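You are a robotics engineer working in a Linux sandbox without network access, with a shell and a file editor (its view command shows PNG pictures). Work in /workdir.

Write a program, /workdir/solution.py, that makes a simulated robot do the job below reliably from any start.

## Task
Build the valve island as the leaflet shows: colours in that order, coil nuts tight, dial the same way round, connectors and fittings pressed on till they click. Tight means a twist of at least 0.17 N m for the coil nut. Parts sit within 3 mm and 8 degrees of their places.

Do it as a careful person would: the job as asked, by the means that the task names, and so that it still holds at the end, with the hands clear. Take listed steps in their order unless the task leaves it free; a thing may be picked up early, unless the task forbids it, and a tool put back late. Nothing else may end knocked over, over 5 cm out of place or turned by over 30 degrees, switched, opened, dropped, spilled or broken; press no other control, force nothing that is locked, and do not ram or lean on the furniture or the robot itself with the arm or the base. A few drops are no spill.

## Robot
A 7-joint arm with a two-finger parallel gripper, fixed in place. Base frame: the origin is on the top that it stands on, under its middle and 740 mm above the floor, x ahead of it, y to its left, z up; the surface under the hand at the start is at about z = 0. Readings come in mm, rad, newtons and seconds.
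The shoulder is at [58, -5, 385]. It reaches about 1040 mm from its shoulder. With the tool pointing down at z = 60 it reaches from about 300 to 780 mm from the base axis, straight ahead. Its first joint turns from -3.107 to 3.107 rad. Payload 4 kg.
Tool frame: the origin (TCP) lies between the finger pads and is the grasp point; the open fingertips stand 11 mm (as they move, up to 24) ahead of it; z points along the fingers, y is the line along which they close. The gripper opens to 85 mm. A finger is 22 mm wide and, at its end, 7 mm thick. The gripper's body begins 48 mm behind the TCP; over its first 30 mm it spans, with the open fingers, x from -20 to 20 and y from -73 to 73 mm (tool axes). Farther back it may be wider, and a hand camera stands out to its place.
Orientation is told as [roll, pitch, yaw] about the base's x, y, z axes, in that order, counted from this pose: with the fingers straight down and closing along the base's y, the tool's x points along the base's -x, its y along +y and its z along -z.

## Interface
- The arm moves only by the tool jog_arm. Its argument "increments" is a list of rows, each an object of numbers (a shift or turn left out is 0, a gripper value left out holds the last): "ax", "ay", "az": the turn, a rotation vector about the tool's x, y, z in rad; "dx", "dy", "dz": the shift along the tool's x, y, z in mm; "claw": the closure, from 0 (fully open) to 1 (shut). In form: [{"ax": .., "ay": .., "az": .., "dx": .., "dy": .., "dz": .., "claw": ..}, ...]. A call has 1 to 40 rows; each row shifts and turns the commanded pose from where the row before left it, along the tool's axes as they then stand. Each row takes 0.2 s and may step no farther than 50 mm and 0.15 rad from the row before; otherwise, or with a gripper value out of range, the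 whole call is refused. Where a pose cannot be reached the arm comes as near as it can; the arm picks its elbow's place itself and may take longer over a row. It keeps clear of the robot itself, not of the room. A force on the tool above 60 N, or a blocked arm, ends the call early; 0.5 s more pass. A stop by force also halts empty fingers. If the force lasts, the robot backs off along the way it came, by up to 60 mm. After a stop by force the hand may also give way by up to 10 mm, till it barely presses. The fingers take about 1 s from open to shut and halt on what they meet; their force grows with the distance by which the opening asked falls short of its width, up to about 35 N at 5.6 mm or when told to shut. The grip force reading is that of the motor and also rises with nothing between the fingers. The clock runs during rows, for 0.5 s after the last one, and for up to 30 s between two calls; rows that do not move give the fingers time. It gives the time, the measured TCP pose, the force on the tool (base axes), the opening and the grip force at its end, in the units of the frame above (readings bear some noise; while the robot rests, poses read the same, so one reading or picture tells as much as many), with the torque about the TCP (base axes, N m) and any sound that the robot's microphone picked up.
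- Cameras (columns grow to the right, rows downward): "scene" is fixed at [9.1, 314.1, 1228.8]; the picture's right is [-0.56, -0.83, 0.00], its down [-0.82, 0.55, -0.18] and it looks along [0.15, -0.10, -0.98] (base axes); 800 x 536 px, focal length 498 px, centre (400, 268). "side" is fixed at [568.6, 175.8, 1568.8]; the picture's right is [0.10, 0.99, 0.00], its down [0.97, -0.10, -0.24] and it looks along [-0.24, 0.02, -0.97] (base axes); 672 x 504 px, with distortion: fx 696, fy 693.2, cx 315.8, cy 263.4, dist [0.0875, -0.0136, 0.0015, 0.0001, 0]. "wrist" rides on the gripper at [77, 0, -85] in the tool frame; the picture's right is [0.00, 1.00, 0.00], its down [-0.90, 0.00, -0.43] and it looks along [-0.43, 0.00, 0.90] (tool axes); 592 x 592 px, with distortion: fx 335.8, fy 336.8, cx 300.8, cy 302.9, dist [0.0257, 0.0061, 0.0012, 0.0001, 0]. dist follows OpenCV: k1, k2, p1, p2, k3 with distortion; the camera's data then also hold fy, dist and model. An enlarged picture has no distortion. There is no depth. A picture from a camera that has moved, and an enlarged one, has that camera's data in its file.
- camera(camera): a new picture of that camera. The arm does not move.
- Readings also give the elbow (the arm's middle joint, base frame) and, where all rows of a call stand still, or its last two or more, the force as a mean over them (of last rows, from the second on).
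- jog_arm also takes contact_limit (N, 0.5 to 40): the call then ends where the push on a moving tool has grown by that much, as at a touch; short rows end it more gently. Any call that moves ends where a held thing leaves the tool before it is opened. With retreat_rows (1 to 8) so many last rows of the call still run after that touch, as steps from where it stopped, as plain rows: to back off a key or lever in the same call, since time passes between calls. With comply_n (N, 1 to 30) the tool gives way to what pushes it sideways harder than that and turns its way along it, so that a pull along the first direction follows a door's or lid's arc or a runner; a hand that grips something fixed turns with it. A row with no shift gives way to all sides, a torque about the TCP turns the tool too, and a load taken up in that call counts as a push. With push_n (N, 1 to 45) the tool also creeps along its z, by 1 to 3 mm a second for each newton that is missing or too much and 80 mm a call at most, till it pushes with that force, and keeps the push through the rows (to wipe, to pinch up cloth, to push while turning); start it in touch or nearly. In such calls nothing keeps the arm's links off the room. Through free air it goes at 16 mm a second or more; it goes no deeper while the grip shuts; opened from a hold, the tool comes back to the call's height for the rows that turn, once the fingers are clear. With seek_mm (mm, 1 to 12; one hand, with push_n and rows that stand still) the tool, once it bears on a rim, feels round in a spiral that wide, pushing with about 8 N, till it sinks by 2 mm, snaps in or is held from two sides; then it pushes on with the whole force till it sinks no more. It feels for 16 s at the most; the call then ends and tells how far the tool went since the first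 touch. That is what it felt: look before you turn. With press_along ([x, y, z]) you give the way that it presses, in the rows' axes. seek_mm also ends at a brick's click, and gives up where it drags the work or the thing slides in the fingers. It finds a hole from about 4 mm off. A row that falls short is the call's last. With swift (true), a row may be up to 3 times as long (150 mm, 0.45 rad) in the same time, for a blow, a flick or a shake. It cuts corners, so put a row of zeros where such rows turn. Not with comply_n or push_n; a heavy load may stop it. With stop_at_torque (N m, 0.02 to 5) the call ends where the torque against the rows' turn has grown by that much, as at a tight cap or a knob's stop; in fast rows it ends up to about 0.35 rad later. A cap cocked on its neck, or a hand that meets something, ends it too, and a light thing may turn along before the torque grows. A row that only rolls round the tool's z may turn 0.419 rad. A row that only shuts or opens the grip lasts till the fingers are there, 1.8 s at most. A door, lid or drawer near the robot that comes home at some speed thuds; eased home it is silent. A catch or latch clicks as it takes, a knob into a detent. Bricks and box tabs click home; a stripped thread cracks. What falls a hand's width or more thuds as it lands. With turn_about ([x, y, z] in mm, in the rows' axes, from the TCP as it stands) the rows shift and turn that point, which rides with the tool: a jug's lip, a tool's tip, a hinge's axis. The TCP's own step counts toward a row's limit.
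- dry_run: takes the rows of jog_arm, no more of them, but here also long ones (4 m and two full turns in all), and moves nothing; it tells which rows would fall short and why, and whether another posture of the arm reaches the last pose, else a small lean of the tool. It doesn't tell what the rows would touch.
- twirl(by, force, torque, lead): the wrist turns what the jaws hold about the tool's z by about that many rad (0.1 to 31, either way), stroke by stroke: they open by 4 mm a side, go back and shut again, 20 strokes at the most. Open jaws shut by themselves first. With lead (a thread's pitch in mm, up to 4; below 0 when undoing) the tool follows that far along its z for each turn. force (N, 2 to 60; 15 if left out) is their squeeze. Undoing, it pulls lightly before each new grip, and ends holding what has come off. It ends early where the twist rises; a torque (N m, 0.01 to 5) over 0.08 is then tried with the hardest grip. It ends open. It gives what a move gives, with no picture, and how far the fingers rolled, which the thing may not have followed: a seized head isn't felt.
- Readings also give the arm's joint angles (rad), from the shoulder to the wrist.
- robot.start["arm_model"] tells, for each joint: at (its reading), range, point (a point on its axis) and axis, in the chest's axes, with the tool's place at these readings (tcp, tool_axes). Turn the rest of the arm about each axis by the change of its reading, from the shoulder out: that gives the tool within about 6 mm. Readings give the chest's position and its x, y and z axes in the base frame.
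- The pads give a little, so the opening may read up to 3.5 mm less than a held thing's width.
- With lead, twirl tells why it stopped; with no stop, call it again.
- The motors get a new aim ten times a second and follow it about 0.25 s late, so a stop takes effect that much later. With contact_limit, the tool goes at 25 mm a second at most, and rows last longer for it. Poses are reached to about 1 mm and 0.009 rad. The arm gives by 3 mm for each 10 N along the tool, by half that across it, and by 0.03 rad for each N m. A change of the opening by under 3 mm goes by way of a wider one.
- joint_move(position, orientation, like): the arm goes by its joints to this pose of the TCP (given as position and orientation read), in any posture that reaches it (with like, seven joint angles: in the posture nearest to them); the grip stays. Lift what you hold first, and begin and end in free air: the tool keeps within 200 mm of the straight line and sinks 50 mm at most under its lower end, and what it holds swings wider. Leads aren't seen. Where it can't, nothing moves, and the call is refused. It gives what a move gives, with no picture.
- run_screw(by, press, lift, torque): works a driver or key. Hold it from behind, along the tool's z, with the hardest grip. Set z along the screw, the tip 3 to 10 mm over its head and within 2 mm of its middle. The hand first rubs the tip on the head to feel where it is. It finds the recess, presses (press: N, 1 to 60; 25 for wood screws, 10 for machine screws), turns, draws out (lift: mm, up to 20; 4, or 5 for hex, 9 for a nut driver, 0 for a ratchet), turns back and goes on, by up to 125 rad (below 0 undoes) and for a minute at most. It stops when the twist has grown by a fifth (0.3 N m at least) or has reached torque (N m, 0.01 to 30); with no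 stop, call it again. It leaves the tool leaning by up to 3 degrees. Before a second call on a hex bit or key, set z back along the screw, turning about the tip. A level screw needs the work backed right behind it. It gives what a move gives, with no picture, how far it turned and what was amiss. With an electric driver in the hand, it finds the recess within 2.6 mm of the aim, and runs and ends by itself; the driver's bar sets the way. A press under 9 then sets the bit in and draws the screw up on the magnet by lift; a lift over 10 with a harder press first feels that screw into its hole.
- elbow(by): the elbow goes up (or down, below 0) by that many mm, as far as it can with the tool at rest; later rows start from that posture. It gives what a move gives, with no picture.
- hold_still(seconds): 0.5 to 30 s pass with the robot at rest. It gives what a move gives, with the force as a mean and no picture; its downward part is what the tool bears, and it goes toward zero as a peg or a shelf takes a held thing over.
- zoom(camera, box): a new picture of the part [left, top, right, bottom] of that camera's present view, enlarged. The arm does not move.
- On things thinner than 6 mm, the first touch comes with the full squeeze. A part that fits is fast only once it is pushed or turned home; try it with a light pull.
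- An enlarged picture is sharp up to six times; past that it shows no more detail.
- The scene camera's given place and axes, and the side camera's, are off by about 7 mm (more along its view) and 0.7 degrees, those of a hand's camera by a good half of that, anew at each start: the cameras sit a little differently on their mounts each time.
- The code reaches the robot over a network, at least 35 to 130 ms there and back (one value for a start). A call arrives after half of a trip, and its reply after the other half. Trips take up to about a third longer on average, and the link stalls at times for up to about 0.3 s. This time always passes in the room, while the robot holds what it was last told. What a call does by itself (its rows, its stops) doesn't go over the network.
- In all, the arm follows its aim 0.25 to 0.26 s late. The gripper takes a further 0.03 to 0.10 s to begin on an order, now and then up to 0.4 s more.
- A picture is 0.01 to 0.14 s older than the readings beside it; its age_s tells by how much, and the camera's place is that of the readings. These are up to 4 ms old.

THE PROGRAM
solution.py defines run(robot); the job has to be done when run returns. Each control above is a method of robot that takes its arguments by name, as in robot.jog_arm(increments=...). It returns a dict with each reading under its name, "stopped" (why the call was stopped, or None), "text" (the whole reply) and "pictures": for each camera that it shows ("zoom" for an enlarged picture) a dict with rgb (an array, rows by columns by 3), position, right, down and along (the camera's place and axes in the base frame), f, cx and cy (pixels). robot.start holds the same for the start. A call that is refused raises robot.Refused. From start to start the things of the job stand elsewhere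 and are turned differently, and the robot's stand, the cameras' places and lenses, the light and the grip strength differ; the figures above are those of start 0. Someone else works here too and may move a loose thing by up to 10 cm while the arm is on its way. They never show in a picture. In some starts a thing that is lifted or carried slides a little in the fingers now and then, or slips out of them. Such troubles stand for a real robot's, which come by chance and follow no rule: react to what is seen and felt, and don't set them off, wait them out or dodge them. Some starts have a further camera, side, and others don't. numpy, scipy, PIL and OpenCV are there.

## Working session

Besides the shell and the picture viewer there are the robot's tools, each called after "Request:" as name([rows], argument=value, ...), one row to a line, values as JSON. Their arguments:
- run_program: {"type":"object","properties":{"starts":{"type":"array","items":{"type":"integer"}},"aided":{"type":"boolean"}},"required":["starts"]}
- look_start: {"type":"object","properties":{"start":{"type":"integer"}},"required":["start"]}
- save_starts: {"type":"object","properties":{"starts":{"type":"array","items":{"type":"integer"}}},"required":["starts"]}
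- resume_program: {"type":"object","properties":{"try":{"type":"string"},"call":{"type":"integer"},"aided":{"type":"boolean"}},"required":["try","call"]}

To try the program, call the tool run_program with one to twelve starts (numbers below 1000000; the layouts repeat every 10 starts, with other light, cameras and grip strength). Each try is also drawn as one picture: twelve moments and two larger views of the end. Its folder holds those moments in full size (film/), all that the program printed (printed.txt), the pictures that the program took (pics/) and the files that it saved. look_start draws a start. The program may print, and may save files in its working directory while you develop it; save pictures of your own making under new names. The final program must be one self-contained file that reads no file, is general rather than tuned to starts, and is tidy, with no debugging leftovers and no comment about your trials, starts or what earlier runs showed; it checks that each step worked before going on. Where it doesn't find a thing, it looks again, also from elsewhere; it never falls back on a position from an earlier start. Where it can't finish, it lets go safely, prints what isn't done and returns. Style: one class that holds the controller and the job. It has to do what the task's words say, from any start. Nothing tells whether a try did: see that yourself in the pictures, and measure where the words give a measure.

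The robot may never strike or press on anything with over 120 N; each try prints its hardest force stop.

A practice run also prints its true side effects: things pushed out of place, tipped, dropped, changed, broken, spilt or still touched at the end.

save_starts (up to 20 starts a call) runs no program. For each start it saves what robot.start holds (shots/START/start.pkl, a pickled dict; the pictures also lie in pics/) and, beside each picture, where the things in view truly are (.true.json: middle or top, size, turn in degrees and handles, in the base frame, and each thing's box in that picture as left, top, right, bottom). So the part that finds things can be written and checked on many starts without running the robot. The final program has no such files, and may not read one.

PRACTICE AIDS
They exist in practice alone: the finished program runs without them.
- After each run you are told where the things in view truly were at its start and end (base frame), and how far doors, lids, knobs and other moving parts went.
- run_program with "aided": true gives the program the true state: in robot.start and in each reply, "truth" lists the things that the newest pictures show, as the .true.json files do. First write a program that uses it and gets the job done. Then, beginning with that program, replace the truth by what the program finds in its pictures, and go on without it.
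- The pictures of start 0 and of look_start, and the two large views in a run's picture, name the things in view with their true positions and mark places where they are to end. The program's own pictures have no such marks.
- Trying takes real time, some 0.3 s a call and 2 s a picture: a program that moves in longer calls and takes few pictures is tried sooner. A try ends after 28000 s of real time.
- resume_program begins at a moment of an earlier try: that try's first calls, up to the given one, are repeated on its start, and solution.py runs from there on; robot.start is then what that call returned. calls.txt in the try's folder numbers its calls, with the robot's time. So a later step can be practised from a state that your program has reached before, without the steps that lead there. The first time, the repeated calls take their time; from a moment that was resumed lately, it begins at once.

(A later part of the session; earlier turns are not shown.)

```bash
cd /workdir; cat dev/p4.py
```

```text
    # ------------------------------------------------------------ taking stock

    def find_island(self):
        for bearing, radius in ((0.3, 380), (-0.3, 380), (0, 420), (0.7, 400), (-0.7, 400), (1.2, 400), (-1.2, 400)):
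            self.travel(over_table(bearing, radius))
            self.open_to(FULLY_OPEN)
            self.rest()
            self.island = find_manifold(self.picture())
            if self.island is not None:
                self.mounted = [moved(solid, self.island) for solid in MANIFOLD]
                return
        raise RuntimeError("the manifold is not to be seen")

    def sight_leaflet(self, foot):
        """The leaflet's frame, each time that it is seen from one of several places in front of its foot."""
        for along, twist in ((0, 2.6), (-110, 2.0), (110, -2.4), (0, 0)):
            self.look_at(carry(foot, (-20, along, 30)), 430, foot[:3, :3] @ PAGE_SIDE, twist)
            view = self.picture()
            view.screens = [solid for solid in view.screens if not any(solid is own for own in self.leaflet)]
            leaflet = find_leaflet(view, self.island)
            if leaflet is not None:
                self.unseen, self.leaflet = [], [moved(solid, leaflet) for solid in LEAFLET_ROOM]
                yield leaflet

    def read_leaflet(self, foot):
        """The colours that the leaflet shows on the stations, and the fittings on the nipples."""
        for leaflet in self.sight_leaflet(foot):
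            page = leaflet @ PAGE
            colours = read_colours(self.close_up(carry(page, DRAWN_BODIES.mean(0)), 62), page)
            self.look_at(carry(page, DRAWN_NIPPLES.mean(0) + (0, 0, 10)), 390, leaflet[:3, :3] @ PAGE_SIDE, self.reading["joint angles"][6])
            fittings = read_fittings(self.close_up(carry(page, DRAWN_NIPPLES.mean(0)), 55), page)
            log('leaflet', six(leaflet), colours, fittings)
            if colours and fittings:
                return colours, fittings
        raise RuntimeError("the leaflet cannot be read")

    def calibrate(self):
        """Sights the manifold's ports from all round, to fix its place and the camera's on the hand. False if they disagree."""
        ports, sightings = carry(self.island, PORTS), []
        for side, span, twist, along in SIGHTINGS:
            self.look_at(carry(self.island, PORTS.mean(0) + (0, along, 0)), span, self.island[:3, :3] @ side, twist)
            view = self.close_up(ports.mean(0), 95)
            sightings += [(view.tool, port, (dot - view.centre) / view.focal) for port, dot in ports_in(view, self.island)]

        def misses(change):
            mount, island = self.mount @ nudge(change[:6]), self.island @ flat(*change[6:])
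            seen = [(carry(inv(tool @ mount) @ island, port), ray) for tool, port, ray in sightings]
            return np.concatenate([point[:2] - ray * point[2] for point, ray in seen] + [change[:6] * np.repeat((0.03, 15), 3)])

        fit = least_squares(misses, np.zeros(9), loss="soft_l1", f_scale=0.25, x_scale="jac")
        fit = least_squares(misses, fit.x, loss="cauchy", f_scale=0.4, x_scale="jac")
        log('calibrated', len(sightings), fit.x[:3], fit.x[3:6] * 1000, six(self.island @ flat(*fit.x[6:])), np.median(np.abs(fit.fun)))
        if len({tuple(port) for _, port, _ in sightings}) < len(PORTS) or np.median(np.abs(fit.fun)) > 0.3:
            return False
        self.mount, self.island = self.mount @ nudge(fit.x[:6]), self.island @ flat(*fit.x[6:])
        self.mounted = [moved(solid, self.island) for solid in MANIFOLD]
        return True

    def survey(self, offset=0.0):
        """Looks over the whole table, first toward the robot and then farther out."""
        inner = [over_table(bearing + offset, 380) for bearing in (1.3, 0.8, 0.25, -0.3, -0.85, -1.4)]
        outer = [over_table(bearing + offset, 470) @ turn(y=0.45) for bearing in (-1.3, -0.7, 0.1, 0.7, 1.3)]
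        for pose in inner + outer:
            if self.room_at(pose, self.fixtures, FULLY_OPEN) > 20 and self.can_reach(pose):
                self.travel(pose)
                self.open_to(FULLY_OPEN)
                self.rest()
                view = self.picture()
                self.find_walls(view)
                self.scan(view)

    def take_stock(self):
        """Finds the manifold, the leaflet and the loose parts, and lists the job's steps."""
        self.glide(shift(z=max(0, 350 - self.pose[2, 3])) @ self.aim, 40)
        self.find_island()
        foot = next(self.sight_leaflet(self.island @ shift(210, -150)), None)
        if foot is None:
            raise RuntimeError("the leaflet is not to be seen")
        if not (self.calibrate() or self.calibrate()):
            raise RuntimeError("the manifold's ports are not where they should be")
        colours, fittings = self.read_leaflet(foot)
        self.survey()
        log('walls', [wall.frame[:2, 3] for wall in self.walls])
        steps = [(("body", colour), shift(0, y, DECK)) for colour, y in zip(colours, STATIONS)]
        steps += [((kind, None), shift(x, y, DECK + z)) for kind, x, z in STACK for y in STATIONS]
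        steps += [((kind, None), shift(*nipple) @ turn(z=yaw)) for wanted in ("silencer", "cap", "gauge")
                  for (kind, yaw), nipple in zip(fittings, NIPPLES) if kind == wanted]
        self.steps = [(name, self.island @ seat) for name, seat in steps]

    # ------------------------------------------------------------ fetching a part

    def pose_of(self, name, thing):
        """The pose of a thing if it has the named part's shape, or None. One that may have fallen is also seen from aside."""
        part, extent = PARTS[name[0]], thing.solids[0].half[:2].max()
        views, reach = [self.close_up(thing.spot, max(part.radius, extent) + 14)], np.clip(extent - 7, 8, 36)
        pose, share = locate(part, thing.spot, views, part.rests if name in self.fallen else part.rests[:1], reach)
        log('located', name, six(pose), round(share, 2), round(thing.unlike[name], 1)); note(self, views[0], part, pose, 'a', share, thing)
        if share < GOOD_MATCH or name in self.fallen:
            spot, across = carry(pose, part.middle), pose[:3, 2 if abs(pose[2, 2]) < 0.7 else 1] * (1, 1, 0)
            sides = [carry(turn(z=way), across) + (0, 0, 1.1) for way in (0, pi, 0.6, pi - 0.6)]
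            side = max(sides, key=lambda side: clearance(spot + np.outer((70, 120, 170), side), self.fixtures, 100))
            self.look_at(spot, 200, side, self.reading["joint angles"][6])
            views.append(self.close_up(thing.spot, max(part.radius, extent) + 14))
            pose, share = locate(part, thing.spot, views, part.rests, reach)
            if part is PARTS["nut"]:
                pose = ribs_on_top(pose, views)
            log('lying', six(pose), round(tilt_of(pose), 2), round(share, 2)); note(self, views[1], part, pose, 'e', share, thing)
        return pose if share > GOOD_MATCH else None

    def inspect(self, name, spot, side=(0, 0, 1), doubt=6):
        """The thing near a spot, with its pose, if a close look proves it to be the named part."""
        self.look_at(spot, 230, side)
        view = self.picture()
        self.scan(view)
        seen = self.thing_near(name, spot, 30)
        pose = self.pose_of(name, seen) if seen is not None and seen.unlike[name] < doubt else None
        if pose is None:
            return None
        proven = thing_at(name, pose)
        self.forget(seen)
        self.scan(view, proven)
        alone = self.thing_near(name, proven.spot, 12)
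        log('alone', alone and (alone.name, round(alone.unlike[name], 1)))
        if min(seen.unlike[name], (alone or seen).unlike[name]) > 3.5:
            return None
        self.forget(alone)
        self.things.append(proven)
        return proven

    def look_round_fall(self):
        """Looks along the stretch on which a part has left the fingers."""
        (start, end), self.fall = self.fall, None
        for x, y, _ in np.linspace(end, start, 3 + int(norm(end - start) / 200))[1:-1]:
            self.look_at(np.array([x, y, 130]), 220)
            self.scan(self.picture())

    def find(self, name):
        """A loose part of that name. Each round of the search is less choosy and looks from other places."""
        if self.fall is not None:
            self.look_round_fall()
        for offset, side, doubt in SEARCHES:
            if offset is not None:
                self.survey(offset)
            tried = []
            while guesses := [thing for thing in self.things if 2 * thing.unlike[name] - thing.unlike[thing.name] < doubt
                              and all(norm(thing.spot - spot) > 12 for spot in tried)]:
                tried.append(min(guesses, key=lambda thing: max(thing.unlike[name], 1.5) + norm(thing.spot - self.pose[:3, 3]) / 1000).spot)
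                thing = self.inspect(name, tried[-1], side, doubt + 3)
                if thing is not None:
                    return thing
        raise RuntimeError("it is not to be found")

    def confirm(self, part, pose, within, turned):
        """The pose of a loose part, if it is still about where it was seen."""
        view = self.view_on(part, pose)
        seen, share = refit(part, pose, [view], (5, 5, 0, 0, 0, turned))
        log('confirm', six(inv(pose) @ seen), round(share, 2)); note(self, view, part, seen, 'b', share)
        if share < 0.4 or norm(carry(seen, part.middle) - carry(pose, part.middle)) > within:
            raise RuntimeError("it is no longer where it was seen")
        return seen

    def pick(self, thing, take, width, rest):
        part, hold = PARTS[thing.name[0]], inv(thing.pose) @ take
        self.open_to(width + PICK_PLAY)
        self.travel(take @ shift(z=-HOVER))
        pose = self.confirm(part, thing.pose, 6, 0.1)
        take = pose @ hold
        try:
            if not self.glide(take, 5, contact_limit=5):
                raise RuntimeError("the fingers met something on the way down")
            pose = self.confirm(part, pose, 3, 0.003)
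            self.open_to(0)
            if abs(self.gap - width) > 4.5:
                self.open_to(width + PICK_PLAY)
                raise RuntimeError("the fingers did not close on it")
            self.forget(thing)
            self.load = Rec(name=thing.name, part=part, width=width, held=inv(self.pose) @ pose, rest=rest,
                            source=thing.spot, last_at=self.pose[:3, 3])
        finally:
            self.glide(take @ shift(z=-HOVER), 12)

    def check_hold(self):
        """Looks at the held part and notes how it lies in the fingers now."""
        part, view = self.load.part, self.view_on(self.load.part, self.pose @ self.load.held)
        pose, pivot = self.pose @ self.load.held, self.pose @ shift(*carry(self.load.held, self.load.part.middle))
        best, most = fit_edges(part, pose, [view], pivot, (1, 0.5, 0.05, 0.01, 0.02, 0.01))
        slides = [pivot @ shift(x, 0, z) @ turn(y=tilt) @ inv(pivot) @ pose
                  for x, z, tilt in product((0, -4, 4), (0, 5, 10), (0, -0.25, 0.25))]
        slid, share = best_fits([fit_edges(part, start, [view], pivot, (5, 0.5, 5, 0.01, 0.2, 0.01)) for start in slides], 1)[0]
        log('in hand', six(inv(pose) @ best), round(most, 2), 'wide', six(inv(pose) @ slid), round(share, 2), 'gap', self.gap)
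        if share > most + (0.06 if most < 0.75 else 0.12):
            best, most = slid, share
        note(self, view, part, best, 'c', most)
        if most > 0.4:
            self.load.held = inv(self.pose) @ best
        return most > 0.4

    def let_go(self, width):
        self.load = None
        self.open_to(width + LEAVE_PLAY)
        self.glide(shift(z=50) @ self.aim, 15)

    def set_aside(self):
        """Sets the held part down on a free spot of the table."""
        load = self.load
        for _ in range(3):
            before, put = load.held, self.plan_setting()
            self.travel(shift(z=40) @ put)
            if not self.check_hold():
                self.fallen.add(load.name)
            if np.less(apart(before, load.held), (3, 0.06)).all():
                break
        self.glide(shift(z=-6) @ put, 2, contact_limit=3)
        self.things.append(thing_at(load.name, self.pose @ load.held))
        self.let_go(load.width)

    def move_aside(self, thing):
        plan = self.plan_move(thing)
        if plan is None:
            raise RuntimeError("the hand cannot get at it")
        log('move', six(plan[0] @ DOWN), 'lean', round(tilt_of(plan[0] @ DOWN), 2), 'width', plan[1], 'to tilt', round(tilt_of(plan[2]), 2))
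        if tilt_of(thing.pose) > 0.2:
            self.fallen.add(thing.name)
        self.pick(thing, *plan)
        self.set_aside()

    def fetch(self, name):
        """Picks a part up so that it can go into its seat, after moving it if it lies awkwardly."""
        part = PARTS[name[0]]
        for _ in range(7):
            thing = self.find(name)
            plan = self.plan_hold(name, thing.pose, self.obstacles(thing))
            if plan is not None and self.can_reach(plan[0] @ shift(z=-HOVER), part.width + PICK_PLAY):
                take, put = plan
                log('take', six(take @ DOWN), 'hold', six(inv(thing.pose) @ take @ DOWN))
                self.pick(thing, take, part.width, part.rests[0])
                self.load.put, self.load.planned = put, inv(take) @ thing.pose
                return
            self.move_aside(thing)
        raise RuntimeError("the hand cannot get hold of it")

    def make_room(self):
        """Moves away the parts that the hand could no longer pick up once the island has grown beside them."""
        finished = self.finished
        for seen in [thing for thing in self.things if clearance(thing.spot[None] + [0, 0, 50], finished, 100) < 100]:
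            try:
                thing = self.inspect(seen.name, seen.spot)
                if thing is not None and not self.leads_on(thing.name, thing.pose, self.obstacles(thing)):
                    self.move_aside(thing)
            except RuntimeError as trouble:
                print(f"{title(seen.name)}: {trouble}")
                self.free_hand()

    # ------------------------------------------------------------ mounting a part

    def line_up(self, seat):
        """Brings the held part over its seat. Gives the tool's pose for the part seated."""
        load, part = self.load, self.load.part
        for looks in range(4):
            if np.greater(apart(load.planned, load.held), (3, 0.06)).any():
                put = self.seating(part, seat, inv(load.held), self.obstacles())
                if put is None:
                    break
                load.put, load.planned = put[1], load.held
            goal = load.put if part is PARTS["nut"] else load.put @ load.planned @ inv(load.held)
            goal = shift(*(seat - goal @ load.held)[:3, 3]) @ goal
            above = shift(z=part.entry + APPROACH) @ goal
            if slack_at(goal) < part.slack - 12:
                break
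            if np.greater(apart(self.aim, above), (4, 0.06)).any():
                self.travel(above)
            elif looks:
                return goal
            if not self.check_hold():
                break
        raise RuntimeError("it lies badly in the fingers")

    def height_over(self, goal):
        return self.pose[2, 3] - goal[2, 3]

    def slide_on(self, goal):
        """Lowers a part over the stud and the pin. True if it went all the way."""
        self.glide(shift(z=-2) @ goal, 3, contact_limit=9)
        return self.height_over(goal) < 1.5

    def stroke(self, centred, reach, gap, twist):
        """Takes a new grip on a nut and turns it on. True if the twist rose to the given one."""
        self.open_to(PARTS["nut"].width + LEAVE_PLAY)
        self.glide(centred @ turn(z=-reach), 2)
        self.open_to(gap)
        if self.gap < PARTS["nut"].width - 2.5:
            self.lose(("nut", None), self.pose[:3, 3])
        self.glide(centred @ turn(z=reach), stop_at_torque=twist)
        return "torque grew" in (self.reading["stopped"] or "")

    def screw_on(self, goal):
        """Starts a nut on its thread, runs it down with a light grip and tightens it. False if it missed the thread."""
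        self.glide(shift(z=4) @ goal, 1, contact_limit=4)
        if self.height_over(goal) > 8.8:
            return False
        nut, stud = self.load.part, shift(*(goal @ self.load.held)[:3, 3])
        for _ in range(3):
            self.glide(stud @ flat(0, 0, -0.3, -0.2) @ inv(stud) @ self.aim)
        self.load, centred = None, stud @ hold_of(nut, nut.tips[0], yaw_of(goal @ DOWN), 0)
        for strokes in range(28):
            if self.stroke(centred, 1.2, nut.width - 4, 0.08) and any(self.stroke(centred, 0.6, 0, twist) for twist in TWISTS):
                log('strokes', strokes)
                return True
        self.let_go(nut.width)
        raise RuntimeError("it does not come tight")

    def clicked(self):
        return "snap" in self.reading["text"] or "click" in self.reading["text"]

    def press_on(self, goal):
        """Presses a connector or a fitting on, feeling for the socket if it lands on the rim. True if it clicked."""
        self.glide(shift(z=-1) @ goal, 2, contact_limit=4)
        if self.height_over(goal) > 11.5:
            return False
        if self.height_over(goal) > 6.8:
            self.reading = self.robot.jog_arm(increments=[{}] * 3, push_n=14, seek_mm=4, press_along=(-self.pose[2, :3]).tolist())
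            self.aim = self.pose
            self.check_load()
            if norm((self.pose - goal)[:2, 3]) > 6:
                return False
            if not self.clicked():
                self.glide(shift(*(self.pose - goal)[:3, 3]) @ goal)
        for _ in range(14):
            if self.clicked():
                log('click', self.height_over(goal), self.reading['force'])
                self.glide(self.pose, 2)
                return True
            if self.reading["force"][2] > HARDEST_PRESS:
                break
            self.glide(shift(z=-1.2) @ self.aim)
        return False

    def seated(self, name, seat):
        """Whether a close look, or a second one from above, shows a part in its seat."""
        part = PARTS[name[0]]
        for again in (False, True):
            if again:
                self.look_at(carry(seat, part.middle) + (0, 0, part.radius), 170, self.island[:3, :3] @ (-0.6, 0, 1))
            view = self.view_on(part, seat)
            pose, share = fit_edges(part, seat, [view], seat, (2, 2, 3, 0, 0, 0.1 * (len(part.alike) == 1)))
            log('seated', six(inv(seat) @ pose), round(share, 2)); note(self, view, part, pose, 'd', share)
            if share > 0.4 and np.less(apart(pose, seat), (2.5, 0.1)).all():
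                return True
        return False

    def install(self, name, seat):
        """Brings the held part into its seat, makes it fast and lets go of it."""
        part = PARTS[name[0]]
        fasten = {"body": self.slide_on, "coil": self.slide_on, "nut": self.screw_on}.get(name[0], self.press_on)
        for aside in ((0, 0), (0, 0), (1, 0), (-1, 0), (0, 1), (0, -1)):
            goal = shift(*aside) @ self.line_up(seat)
            self.glide(shift(z=part.entry + 3) @ goal, 5, contact_limit=6)
            log('over', six(inv(goal) @ self.pose))
            done = fasten(goal)
            log('fastened', done, round(self.height_over(goal), 1), self.reading['force'])
            if done:
                break
            self.glide(shift(z=part.entry + APPROACH) @ goal, 4)
        else:
            raise RuntimeError("it does not go into its seat")
        self.let_go(part.width)
        if not self.seated(name, seat):
            raise RuntimeError("it is not seen in its seat")
        self.mounted += [moved(solid, seat) for solid in part.solids]

    def mount_part(self, name, seat):
        """Fetches and installs a part, and begins anew if that goes wrong."""
        for tries_left in reversed(range(10)):
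            try:
                self.fetch(name)
                return self.install(name, seat)
            except RuntimeError as trouble:
                print(f"{title(name)}: {trouble}")
                if not tries_left:
                    raise
            self.free_hand()

    def free_hand(self):
        """Sets down what the hand holds, unless it leaves the fingers before."""
        try:
            if self.load is not None:
                self.set_aside()
        except RuntimeError:
            if self.load is not None:
                raise

    def withdraw(self):
        """Empties the hand, if need be onto whatever is below it, and takes it clear of the island."""
        try:
            self.free_hand()
        except RuntimeError:
            self.glide(shift(z=-self.pose[2, 3]) @ self.aim, 4, contact_limit=3)
            self.let_go(self.gap)
        self.travel(over_table(-0.6, 400))

    def build(self):
        try:
            self.take_stock()
            self.make_room()
            while self.steps:
                log('=====', self.steps[0][0], self.reading['time'], round(time.time() - T0))
                self.mount_part(*self.steps[0])
                self.steps.pop(0)
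            print("The valve island is built.")
        except (RuntimeError, self.robot.Refused) as trouble:
            print(f"Stopped: {trouble}. Not mounted: {', '.join(title(name) for name, _ in self.steps) or 'all parts'}.")
        try:
            self.withdraw()
        except (RuntimeError, self.robot.Refused) as trouble:
            print(f"The hand stays where it is: {trouble}.")
```

```bash
cd /workdir; cat dev/p1.py
```

```text
"""Builds the valve island that the leaflet shows, guided by the wrist camera and by touch.

Lengths are in mm, angles in rad, poses are 4 x 4 matrices. A part's frame has its origin at the
foot of the hole or socket it is mounted by, z up and x toward the back of the island.
"""
from functools import lru_cache
from itertools import chain, islice, permutations, product
from types import SimpleNamespace as Rec

import cv2
import numpy as np
from numpy import pi
from numpy.linalg import inv, norm
from scipy.optimize import least_squares
from scipy.spatial.transform import Rotation


# ---------------------------------------------------------------- geometry

def shift(x=0.0, y=0.0, z=0.0):
    pose = np.eye(4)
    pose[:3, 3] = x, y, z
    return pose


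def turn(x=0.0, y=0.0, z=0.0):
    pose = np.eye(4)
    pose[:3, :3] = cv2.Rodrigues(np.array([x, y, z], float))[0]
    return pose


def frame(x_axis, y_axis, z_axis, origin):
    return np.vstack([np.column_stack([x_axis, y_axis, z_axis, origin]), [0, 0, 0, 1]])


def flat(x, y, yaw, z=0.0):
    return shift(x, y, z) @ turn(z=yaw)


def nudge(step):
    return shift(*step[:3]) @ turn(*step[3:])


def carry(pose, points):
    return np.asarray(points, float) @ pose[:3, :3].T + pose[:3, 3]


def rotvec(pose):
    return Rotation.from_matrix(pose[:3, :3]).as_rotvec()


def yaw_of(pose):
    return np.arctan2(pose[1, 0], pose[0, 0])


def tilt_of(pose):
    return np.arccos(np.clip(pose[2, 2], -1, 1))


def apart(a, b):
    """Distance and angle between two poses."""
    return norm(a[:3, 3] - b[:3, 3]), norm(rotvec(inv(a) @ b))


def wrap(angle):
    return (angle + pi) % (2 * pi) - pi


def box(x, y, z, pose=np.eye(4)):
    """A box given by its extents along the axes of a pose."""
    low, high = np.sort([x, y, z], axis=1).T
    middle = pose @ shift(*(low + high) / 2)
    half = (high - low) / 2
    corners = carry(middle, half * np.array(list(product((-1, 1), repeat=3))))
    return Rec(round=False, frame=middle, back=inv(middle), half=half, corners=corners)


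def drum(radius, z, top_radius=None, pose=np.eye(4)):
    """A cylinder or blunt cone round the z axis of a pose."""
    radii = np.array([radius, top_radius or radius], float)
    solid = box((-radii.max(), radii.max()), (-radii.max(), radii.max()), z, pose)
    solid.round, solid.radii = True, radii
    solid.corners = np.vstack([circle(r, h, pose, 20)[0] for r, h in zip(radii, z)])
    return solid


def moved(solid, pose):
    middle = pose @ solid.frame
    return Rec(**{**vars(solid), "frame": middle, "back": inv(middle), "corners": carry(pose, solid.corners)})


def distance(solid, points):
    """Signed distance of points from a solid."""
    local = carry(solid.back, points)
    over = np.abs(local) - solid.half
    if solid.round:
        radius = np.interp(local[..., 2], [-solid.half[2], solid.half[2]], solid.radii)
        over = np.stack([np.hypot(local[..., 0], local[..., 1]) - radius, over[..., 2]], -1)
    return norm(np.maximum(over, 0), axis=-1) + np.minimum(over.max(-1), 0)


def skin(solid, spacing):
    """Points spread over a solid's surface."""
    axes = [np.linspace(-h, h, int(2 * h / spacing) + 2) for h in solid.half]
    grid = np.stack(np.meshgrid(*axes), -1).reshape(-1, 3)
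    grid = grid[np.isclose(np.abs(grid), solid.half).any(1)]
    if solid.round:
        grid[:, :2] /= np.maximum(norm(grid[:, :2], axis=1, keepdims=True) / solid.half[0], 1)
    return carry(solid.frame, grid)


def hides(solid, points, eye):
    """Which points lie behind a solid as seen from the eye."""
    normals, limits = np.vstack([np.eye(3), -np.eye(3)]), np.tile(solid.half, 2)
    if solid.round:
        angles = np.arange(32) * pi / 16
        slope = (solid.radii[0] - solid.radii[1]) / (2 * solid.half[2])
        normals = np.vstack([normals, np.c_[np.cos(angles), np.sin(angles), np.full(32, slope)]])
        limits = np.r_[limits, np.full(32, solid.radii.mean())]
    start = carry(solid.back, points)
    room = limits - 0.15 - start @ normals.T
    rate = (carry(solid.back, eye) - start) @ normals.T
    cut = room / np.where(np.abs(rate) < 1e-9, 1e-9, rate)
    enter = np.where(rate < -1e-9, cut, 0).max(1)
    return enter < np.where(rate >= -1e-9, cut, 1).min(1)


def circle(radius, z, pose=np.eye(4), count=None):
    """Points and tangents along a circle."""
    angles = np.linspace(0, 2 * pi, count or max(20, int(4 * radius)), endpoint=False)
    cos, sin, one = np.cos(angles), np.sin(angles), np.ones_like(angles)
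    return carry(pose, np.c_[radius * cos, radius * sin, z * one]), np.c_[-sin, cos, 0 * one] @ pose[:3, :3].T


def segment(a, b, spacing=1.6):
    """Points and tangents along a straight edge."""
    a, b = np.array(a, float), np.array(b, float)
    count = max(3, int(norm(b - a) / spacing))
    steps = (np.arange(count)[:, None] + 1) / (count + 1)
    return a + steps * (b - a), np.tile((b - a) / norm(b - a), (count, 1))


def edges_of(solid, eye):
    """A solid's edges and, if it is round, its outline as seen from the eye."""
    if not solid.round:
        return [segment(solid.corners[i], solid.corners[i | bit])
                for i in range(8) for bit in (1, 2, 4) if not i & bit]
    heights = -solid.half[2], solid.half[2]
    found = [circle(r, h, solid.frame) for r, h in zip(solid.radii, heights)]
    x, y, z = carry(solid.back, eye)
    radius = solid.radii.mean() + (solid.radii[1] - solid.radii[0]) * z / (2 * solid.half[2])
    if np.hypot(x, y) > 1.3 * abs(radius):
        for side in (-1, 1):
            angle = np.arctan2(y, x) + side * np.arccos(radius / np.hypot(x, y))
            ends = [(r * np.cos(angle), r * np.sin(angle), h) for r, h in zip(solid.radii, heights)]
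            found.append(segment(*carry(solid.frame, ends)))
    return found


# ---------------------------------------------------------------- the robot

DOWN = turn(y=pi)                       # fingers down, closing along y
SHOULDER = np.array([60.0, 0.0, 385.0])
HAND_LENGTH, UPPER_ARM, FOREARM, LINK_RADIUS = 309.5, 420.8, 314.3, 50.0
WRIST_REACH = 243.0, 725.0              # least and greatest distance of the wrist from the shoulder
FULLY_OPEN = 85.0
MAST = [drum(30, (100, 900), pose=shift(-58, 175)), box((-75, 38), (122, 230), (772, 890))]
STAND = MAST + [box((-90, 122), (-131, 218), (68, 101)), drum(120, (0, 14)), drum(52, (100, 430), pose=shift(60))]


def fingertip(gap):
    """How far the fingertips stand ahead of the TCP at an opening."""
    return np.interp(gap, [0, 17, 25, 35, 43, 54, 65, 75, 85],
                     [24.0, 24.2, 23.9, 23.2, 22.2, 20.4, 17.9, 14.8, 10.9])


def fingers(gap):
    """Boxes round both fingers and the palm, in the tool frame."""
    tip, inner, elbow = fingertip(gap), gap / 2, 63 + 0.15 * gap
    pieces = [(11, inner, inner + 7.3, tip - 38, tip), (8, inner + 7, inner + 14, tip - 46, tip - 6.5),
              (19.5, inner - 1, inner + 15, tip - 58, tip - 39), (14, inner + 14, inner + 34, tip - 58, tip - 46),
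              (19.5, inner - 4, (inner + 40 + elbow) / 2, tip - 72, tip - 58),
              (19.5, 0.3 * inner, elbow, -84, tip - 72)]
    return [box((-wide, wide), (side * y0, side * y1), (z0, z1))
            for side in (-1, 1) for wide, y0, y1, z0, z1 in pieces] + [box((-20, 20), (-25, 25), (-75, -48))]


HAND_BODY = [box((-20, 20), (-72, 72), (-100, -84)), drum(43, (-145, -98)), box((-55, -30), (-13, 13), (-125, -85)),
             box((58, 99), (-14, 14), (-120, -83)), box((0, 78), (-46, 46), (-190, -135)), drum(48, (-350, -145))]


@lru_cache(None)
def hand_points(gap, fine=True):
    """Points over the whole hand at an opening, in the tool frame."""
    spacing = 4 if fine else 14
    return np.vstack([skin(solid, spacing) for solid in fingers(gap)]
                     + [skin(solid, spacing + norm(solid.half) / 7) for solid in HAND_BODY])


def clearance(points, solids, enough=30):
    """The least distance of points from solids, up to what is enough."""
    low, high = points.min(0), points.max(0)
    for solid in solids:
        own_low, own_high = solid.corners.min(0) - max(enough, 0), solid.corners.max(0) + max(enough, 0)
        if (own_low < high).all() and (own_high > low).all():
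            near = points[((points > own_low) & (points < own_high)).all(1)]
            enough = min(enough, distance(solid, near).min(initial=enough))
    return enough


def straight(start, goal, step):
    """Tool poses in small steps along a straight line."""
    count = int(max(np.divide(apart(start, goal), (step, 0.13)))) + 1
    way, spin = goal[:3, 3] - start[:3, 3], rotvec(inv(start) @ goal)
    return [shift(*way * part) @ start @ turn(*spin * part) for part in np.arange(1, count + 1) / count]


def over_table(bearing, radius, height=350.0):
    """A tool pose with the fingers down and the camera on the far side of the hand."""
    return shift(*SHOULDER[:2]) @ turn(z=bearing) @ flat(radius, 0, pi, height) @ DOWN


def arm_of(start):
    """The arm's joints and its tool, in the base frame."""
    model, chest = start["arm_model"], frame(*start["chest axes"], start["chest position"])
    axes = np.array(model["axis"]) @ chest[:3, :3].T
    return Rec(at=np.array(model["at"]), range=np.array(model["range"]), points=carry(chest, model["point"]),
               axes=axes / norm(axes, axis=1, keepdims=True), tool=chest @ frame(*model["tool_axes"], model["tcp"]))


def tool_at(arm, joints):
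    """The tool's pose at joint angles, and how it moves with each of them."""
    links, axes, points = np.eye(4), [], []
    for axis, point, angle in zip(arm.axes, arm.points, joints - arm.at):
        axes.append(links[:3, :3] @ axis)
        points.append(carry(links, point))
        link = turn(*axis * angle)
        link[:3, 3] = point - link[:3, :3] @ point
        links = links @ link
    tool = links @ arm.tool
    return tool, np.c_[np.cross(axes, tool[:3, 3] - points), axes].T


def wrist_at(pose):
    return pose[:3, 3] - HAND_LENGTH * pose[:3, 2]


def slack_at(pose):
    """How much nearer to the shoulder the wrist could come than it is at a tool pose."""
    return norm(wrist_at(pose) - SHOULDER) - WRIST_REACH[0]


def upright_posture(pose):
    """Rough joint angles for a tool pose with the elbow straight up, or None if the wrist cannot be there."""
    x, y, z = wrist_at(pose) - SHOULDER
    span, bearing = np.sqrt(x * x + y * y + z * z), np.arctan2(y, x)
    if not WRIST_REACH[0] < span < WRIST_REACH[1] or abs(bearing) > 2.3:
        return None
    elbow = np.arccos((span ** 2 - UPPER_ARM ** 2 - FOREARM ** 2) / (2 * UPPER_ARM * FOREARM))
    shoulder = np.arccos(z / span) - np.arcsin(FOREARM * np.sin(elbow) / span)
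    local = turn(z=-bearing) @ pose
    pitch = pi - np.arctan2(local[0, 2], -local[2, 2])
    twist = np.arctan2(local[1, 0] + local[0, 1], local[0, 0] - local[1, 1])
    return np.array([bearing, shoulder, 0, elbow, 0, pitch - shoulder - elbow, twist])


def clear_of_mast(joints, pose, margin=20):
    """Whether the upper arm and the forearm keep a margin from the robot's mast."""
    bearing, lean = joints[:2]
    elbow = SHOULDER + UPPER_ARM * np.array([np.sin(lean) * np.cos(bearing), np.sin(lean) * np.sin(bearing), np.cos(lean)])
    links = np.vstack([np.linspace(elbow, end, 16) for end in (SHOULDER, wrist_at(pose))])
    return all(distance(solid, links).min() > LINK_RADIUS + margin for solid in MAST)


def solve_joints(arm, pose, wanted, stiffness):
    """The joint angles that reach a tool pose and lie nearest to the wanted ones, or None."""
    joints, weights, pull = wanted.copy(), np.array([1, 1, 1, 300, 300, 300]), np.diag(stiffness)
    for _ in range(25):
        tool, slopes = tool_at(arm, joints)
        miss = np.r_[pose[:3, 3] - tool[:3, 3], rotvec(pose @ inv(tool))] * weights
        step = np.linalg.lstsq(np.vstack([slopes * weights[:, None], pull, 0.7 * np.eye(7)]),
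                               np.r_[miss, pull @ (wanted - joints), np.zeros(7)], rcond=None)[0]
        joints += step * min(1, 0.3 / (np.abs(step).max() + 1e-9))
        if np.abs(step).max() < 2e-3 and norm(miss) < 1:
            break
    return joints if norm(miss) < 1 else None


def posture_for(arm, pose, near=None):
    """Joint angles for a tool pose, near the given ones or with the elbow up and swung aside as needed; or None."""
    upright = upright_posture(pose)
    if upright is None or upright[1] < 0.08:
        return None
    wanted = upright if near is None else near
    needed = [0.3, 0.2, 1.9, 0.002, 1.2, 0.05, 0.08] if near is None else 0
    for swing in (0, 0.3, 0.6, 0.9):
        stiffness = [2 if swing else 0.6, 0.2, 1.2, 0.2, 1, 0.2, 0.4 + 4 * max(abs(wanted[6]) - 2.2, 0)]
        joints = solve_joints(arm, pose, wanted - swing * np.array([1, 0, 1, 0, 0, 0, 0]), stiffness)
        if joints is None:
            break
        if (np.minimum(joints - arm.range[:, 0], arm.range[:, 1] - joints) > needed).all() and clear_of_mast(joints, pose, 32):
            return joints
    return None


# ---------------------------------------------------------------- the parts and the island

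def outline(x, y, z, pose=np.eye(4)):
    """The edges of a printed rectangle."""
    corners = carry(pose, [(x[0], y[0], z), (x[1], y[0], z), (x[1], y[1], z), (x[0], y[1], z)])
    return [segment(a, b, 0.8) for a, b in zip(corners, np.roll(corners, 1, 0))]


def resting(part, pose):
    """A part's pose, turned as given, when it lies on the table with its middle over the origin."""
    return shift(*-carry(pose, part.middle)[:2], -carry(pose, part.points)[:, 2].min()) @ pose


FORWARD = turn(y=-pi / 2)               # z toward the front of the island
ENDWAYS, ANY_WAY = (pi, 0.0), tuple(np.arange(24) * pi / 12)
ON_LEFT, ON_RIGHT, ON_BACK, ON_HEAD = turn(x=-pi / 2), turn(x=pi / 2), turn(y=pi / 2), turn(y=pi)
LENGTHWISE, HEIGHTWISE = turn(z=pi / 2), turn(x=pi / 2)

# solids, marks: what the camera sees of it; rests: how else it may lie after a fall.
# To mount it: width between the fingers; tips: x and z of the fingertips; grips: the ways round it can be
# held; alike: turns that leave it the same; entry: how far over its seat it meets the stud, plug or nipple;
# lean: how far the hand may lean on it; slack: how far the wrist keeps from the end of its reach at the seat.
# To move it: pinches, each a frame with y along the closing fingers and a width; spins: turns that leave them the same.
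PARTS = {
    "body": Rec(
        solids=[box((-46.9, 18.8), (-14.85, 14.85), (0, 24)), drum(4.5, (47, 49.2), pose=shift(z=12.2) @ FORWARD)],
        marks=[circle(r, z, shift(x), round(9 * r)) for r, x in ((4.5, 0), (3.5, -32)) for z in (0, 24)],
        rests=[ON_LEFT, ON_BACK], width=30, tips=[(-22, 10), (-28, 10), (-33, 10)], grips=ENDWAYS, alike=(0,), entry=63, lean=0.4, slack=20,
        pinches=[(shift(-15.2, 0, 12.2) @ LENGTHWISE, 68), *[(shift(x, 0, 12) @ axes, width) for x in (-14, 5, -33)
                                                             for axes, width in ((np.eye(4), 30), (HEIGHTWISE, 24))]],
        spins=(0,)),
    "coil": Rec(
        solids=[box((-17, 16.9), (-13.8, 13.8), (0, 29.9)), box((-47, -17), (-13.7, 13.7), (0, 13.7)),
                box((-35.7, -30.5), (-5, 5), (13.7, 22.6))],
        marks=[circle(4.4, z, count=40) for z in (0, 29.9)],
        rests=[ON_LEFT, ON_RIGHT, ON_BACK, turn(y=-2.77), ON_HEAD],
        width=28, tips=[(-5, 10), (-2, 16)], grips=ENDWAYS, alike=(0,), entry=39, lean=0.4, slack=20,
        pinches=[(shift(-4, 0, 14), 28), (shift(-30, 0, 8), 28), (shift(-15, 0, 9) @ LENGTHWISE, 64), (shift(-4, 0, 15) @ HEIGHTWISE, 30)],
        spins=(0,)),
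    "nut": Rec(
        solids=[drum(11.45, (0, 14))], marks=[circle(4.3, z, count=40) for z in (0, 14)], rests=[ON_BACK, ON_HEAD],
        width=23.5, tips=[(0, 2.5), (0, 5)], grips=(pi,), alike=ANY_WAY, entry=9, lean=0.035, slack=0,
        pinches=[(shift(z=7), 23.5), (shift(z=7) @ HEIGHTWISE, 14)], spins=ANY_WAY),
    "connector": Rec(
        solids=[box((-10.9, 10.9), (-10.9, 10.9), (0, 26)), drum(5.9, (10.9, 19), 4.3, shift(z=17) @ FORWARD)],
        marks=[circle(3.4, 26)], rests=[turn(y=-1.0), ON_LEFT, ON_RIGHT, ON_BACK, ON_HEAD],
        width=22, tips=[(0, 7), (0, 12)], grips=ENDWAYS, alike=(0,), entry=9, lean=0.4, slack=20,
        pinches=[(shift(z=13), 22), (shift(-4, 0, 17) @ LENGTHWISE, 30), (shift(z=13) @ HEIGHTWISE, 26)], spins=(0,)),
    "silencer": Rec(
        solids=[drum(9.4, (0, 12.2)), drum(9.1, (12.2, 32.3), 7.6)], marks=[], rests=[turn(y=1.66), ON_HEAD],
        width=19, tips=[(0, 3), (0, 7)], grips=(pi,), alike=ANY_WAY, entry=10, lean=0.4, slack=20,
        pinches=[(shift(z=13), 19), (shift(z=16) @ HEIGHTWISE, 32)], spins=ANY_WAY),
    "cap": Rec(
        solids=[drum(9.9, (0, 20)), drum(11.3, (20, 23.6))], marks=[], rests=[turn(y=1.5), ON_HEAD],
        width=22.5, tips=[(0, 8), (0, 13)], grips=(pi,), alike=ANY_WAY, entry=10, lean=0.4, slack=20,
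        pinches=[(shift(z=13), 21.5), (shift(z=12) @ HEIGHTWISE, 24)], spins=ANY_WAY),
    "gauge": Rec(
        solids=[drum(10.6, (0, 13.9)), drum(18.9, (13.9, 29.4))],
        marks=[circle(17.1, 29.4), *outline((-13.6, -9.6), (-4, 4), 29.4), *outline((2, 12.4), (-0.6, 0.6), 29.4, turn(z=0.75 * pi))],
        rests=[turn(y=1.03), ON_BACK, ON_HEAD], width=38, tips=[(0, 13), (0, 17)], grips=ANY_WAY, alike=(0,), entry=10, lean=0.4, slack=20,
        pinches=[(shift(z=21), 38), (shift(z=14.7) @ HEIGHTWISE, 29)], spins=ANY_WAY),
}
for _part in PARTS.values():
    _part.points = np.vstack([skin(solid, 5) for solid in _part.solids] + [solid.corners for solid in _part.solids])
    _part.middle = (_part.points.min(0) + _part.points.max(0)) / 2
    _part.radius = norm(_part.points - _part.middle, axis=1).max()
    _part.rests = [resting(_part, pose) for pose in [np.eye(4), *_part.rests]]

# The island's frame lies on the table, under the stud of station 1.
DECK, STUD_TOP, SHOULDER_TOP = 38.0, 101.0, 41.6
STATIONS = [0.0, -54.0, -108.0, -162.0]
STACK = [("coil", 0, 24), ("nut", 0, 54), ("connector", -33, 38)]       # on each body: kind, x, height over the deck
PORTS = np.array([(x, y, DECK + 0.3) for y in STATIONS for x in (15, -17)])
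NIPPLES = np.array([(x, y, SHOULDER_TOP) for x, y in ((10, -218), (-38, -218), (-40, -278), (6, -278))])
MANIFOLD = [box((-66, 38), (-346, 62), (0, 9)), box((-59, 31), (-310, 30), (0, DECK)), box((-70, -59), (-182, 20), (10, 30))]
MANIFOLD += [drum(4, (DECK, STUD_TOP), pose=shift(y=y)) for y in STATIONS]
MANIFOLD += [drum(3, (DECK, 68), pose=shift(-32, y)) for y in STATIONS]
MANIFOLD += [drum(radius, (DECK, top), pose=shift(x, y)) for x, y, _ in NIPPLES for radius, top in ((10.5, SHOULDER_TOP), (5, 52))]


# The leaflet's frame lies on the table under the middle of its foot. On its page, x runs right and y up.
PAGE = turn(z=-pi / 2) @ turn(x=pi / 3)
LEAFLET = Rec(solids=[box((-212.5, 212.5), (0, 301), (-3, 0), PAGE)], marks=[])
LEAFLET_ROOM = [box((-217, 217), (-3, 305), (-12, 3), PAGE), box((-217, 217), (0, 240), (-135, 0), PAGE)]
DRAWN_BODIES = np.array([(-40 + 15 * station, 56.3 - 3.1 * station, 0) for station in range(4)])
DRAWN_NIPPLES = np.array([(92.5 - 0.3085 * y, 50.5 + 0.3085 * x, 0) for x, y, _ in NIPPLES])


def hold_of(part, tip, way, lean):
    """The tool's pose in a part's frame, leaning about the line along which the fingers close."""
    return shift(tip[0], 0, tip[1]) @ turn(z=way) @ turn(y=lean) @ DOWN @ shift(z=-fingertip(part.width))


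def holds_for_moving(part, pose, rest):
    """The ways to take a part from a pose and set it down as in a rest, the surest first: hold, width and rest."""
    options = []
    for (pinch, width), spin, way in product(part.pinches, part.spins, ENDWAYS):
        axes, ends = turn(z=spin) @ pinch, (pose, rest @ turn(z=-spin))
        slopes = [abs((end @ axes)[2, 1]) for end in ends]
        for pitch in np.arange(64) * pi / 32 if slopes[0] < 0.55 and slopes[1] < 0.1 else ():
            aim = axes @ turn(y=pitch) @ turn(z=way)
            lean = max(tilt_of(end @ aim @ DOWN) for end in ends)
            for depth, aside in product((7, 4, 1, -2), (0, -3, 3)) if lean < 1.1 else ():
                hold = aim @ shift(aside, 0, depth - fingertip(width))
                if min(carry(end @ hold, hand_points(round(width), False))[:, 2].min() for end in ends) > 2:
                    off_middle = norm(pinch[:3, 3] - part.middle)
                    options.append((lean + 2 * sum(slopes) + 0.005 * width + 0.02 * off_middle - 0.04 * depth, hold, width, ends[1]))
                    break
    yield from (option[1:] for option in sorted(options, key=lambda option: option[0]))


def holds_askew(part, pose):
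    """Holds that meet a part's faces at a slant or by their edge. They serve to pull it out of a corner as it lies."""
    options, rest = [], resting(part, pose)
    for (pinch, width), spin, about_x, about_z in product(part.pinches, part.spins[::2], *[(0, -0.25, 0.25, -0.45, 0.45)] * 2):
        axes, skew = turn(z=spin) @ pinch @ turn(x=about_x, z=about_z), np.hypot(about_x, about_z)
        if skew > 0.5 or abs((pose @ axes)[2, 1]) > 0.55 or (about_z and len(part.spins) > 1):
            continue
        for pitch, way in product(np.arange(32) * pi / 16, ENDWAYS):
            aim = axes @ turn(y=pitch) @ turn(z=way)
            lean = tilt_of(pose @ aim @ DOWN)
            for depth, aside in product((5, -1), (0, -7, 7)) if lean < 1.1 else ():
                cost = 0.5 * lean + 2 * skew + 0.005 * width + 0.05 * abs(aside) - 0.05 * depth
                options.append((cost, aim @ shift(aside, 0, depth - fingertip(width)), width + 9 * skew, rest))
    yield from (option[1:] for option in sorted(options, key=lambda option: option[0]))


def title(name):
    kind, colour = name
    return f"{colour} {kind}" if colour else kind
```

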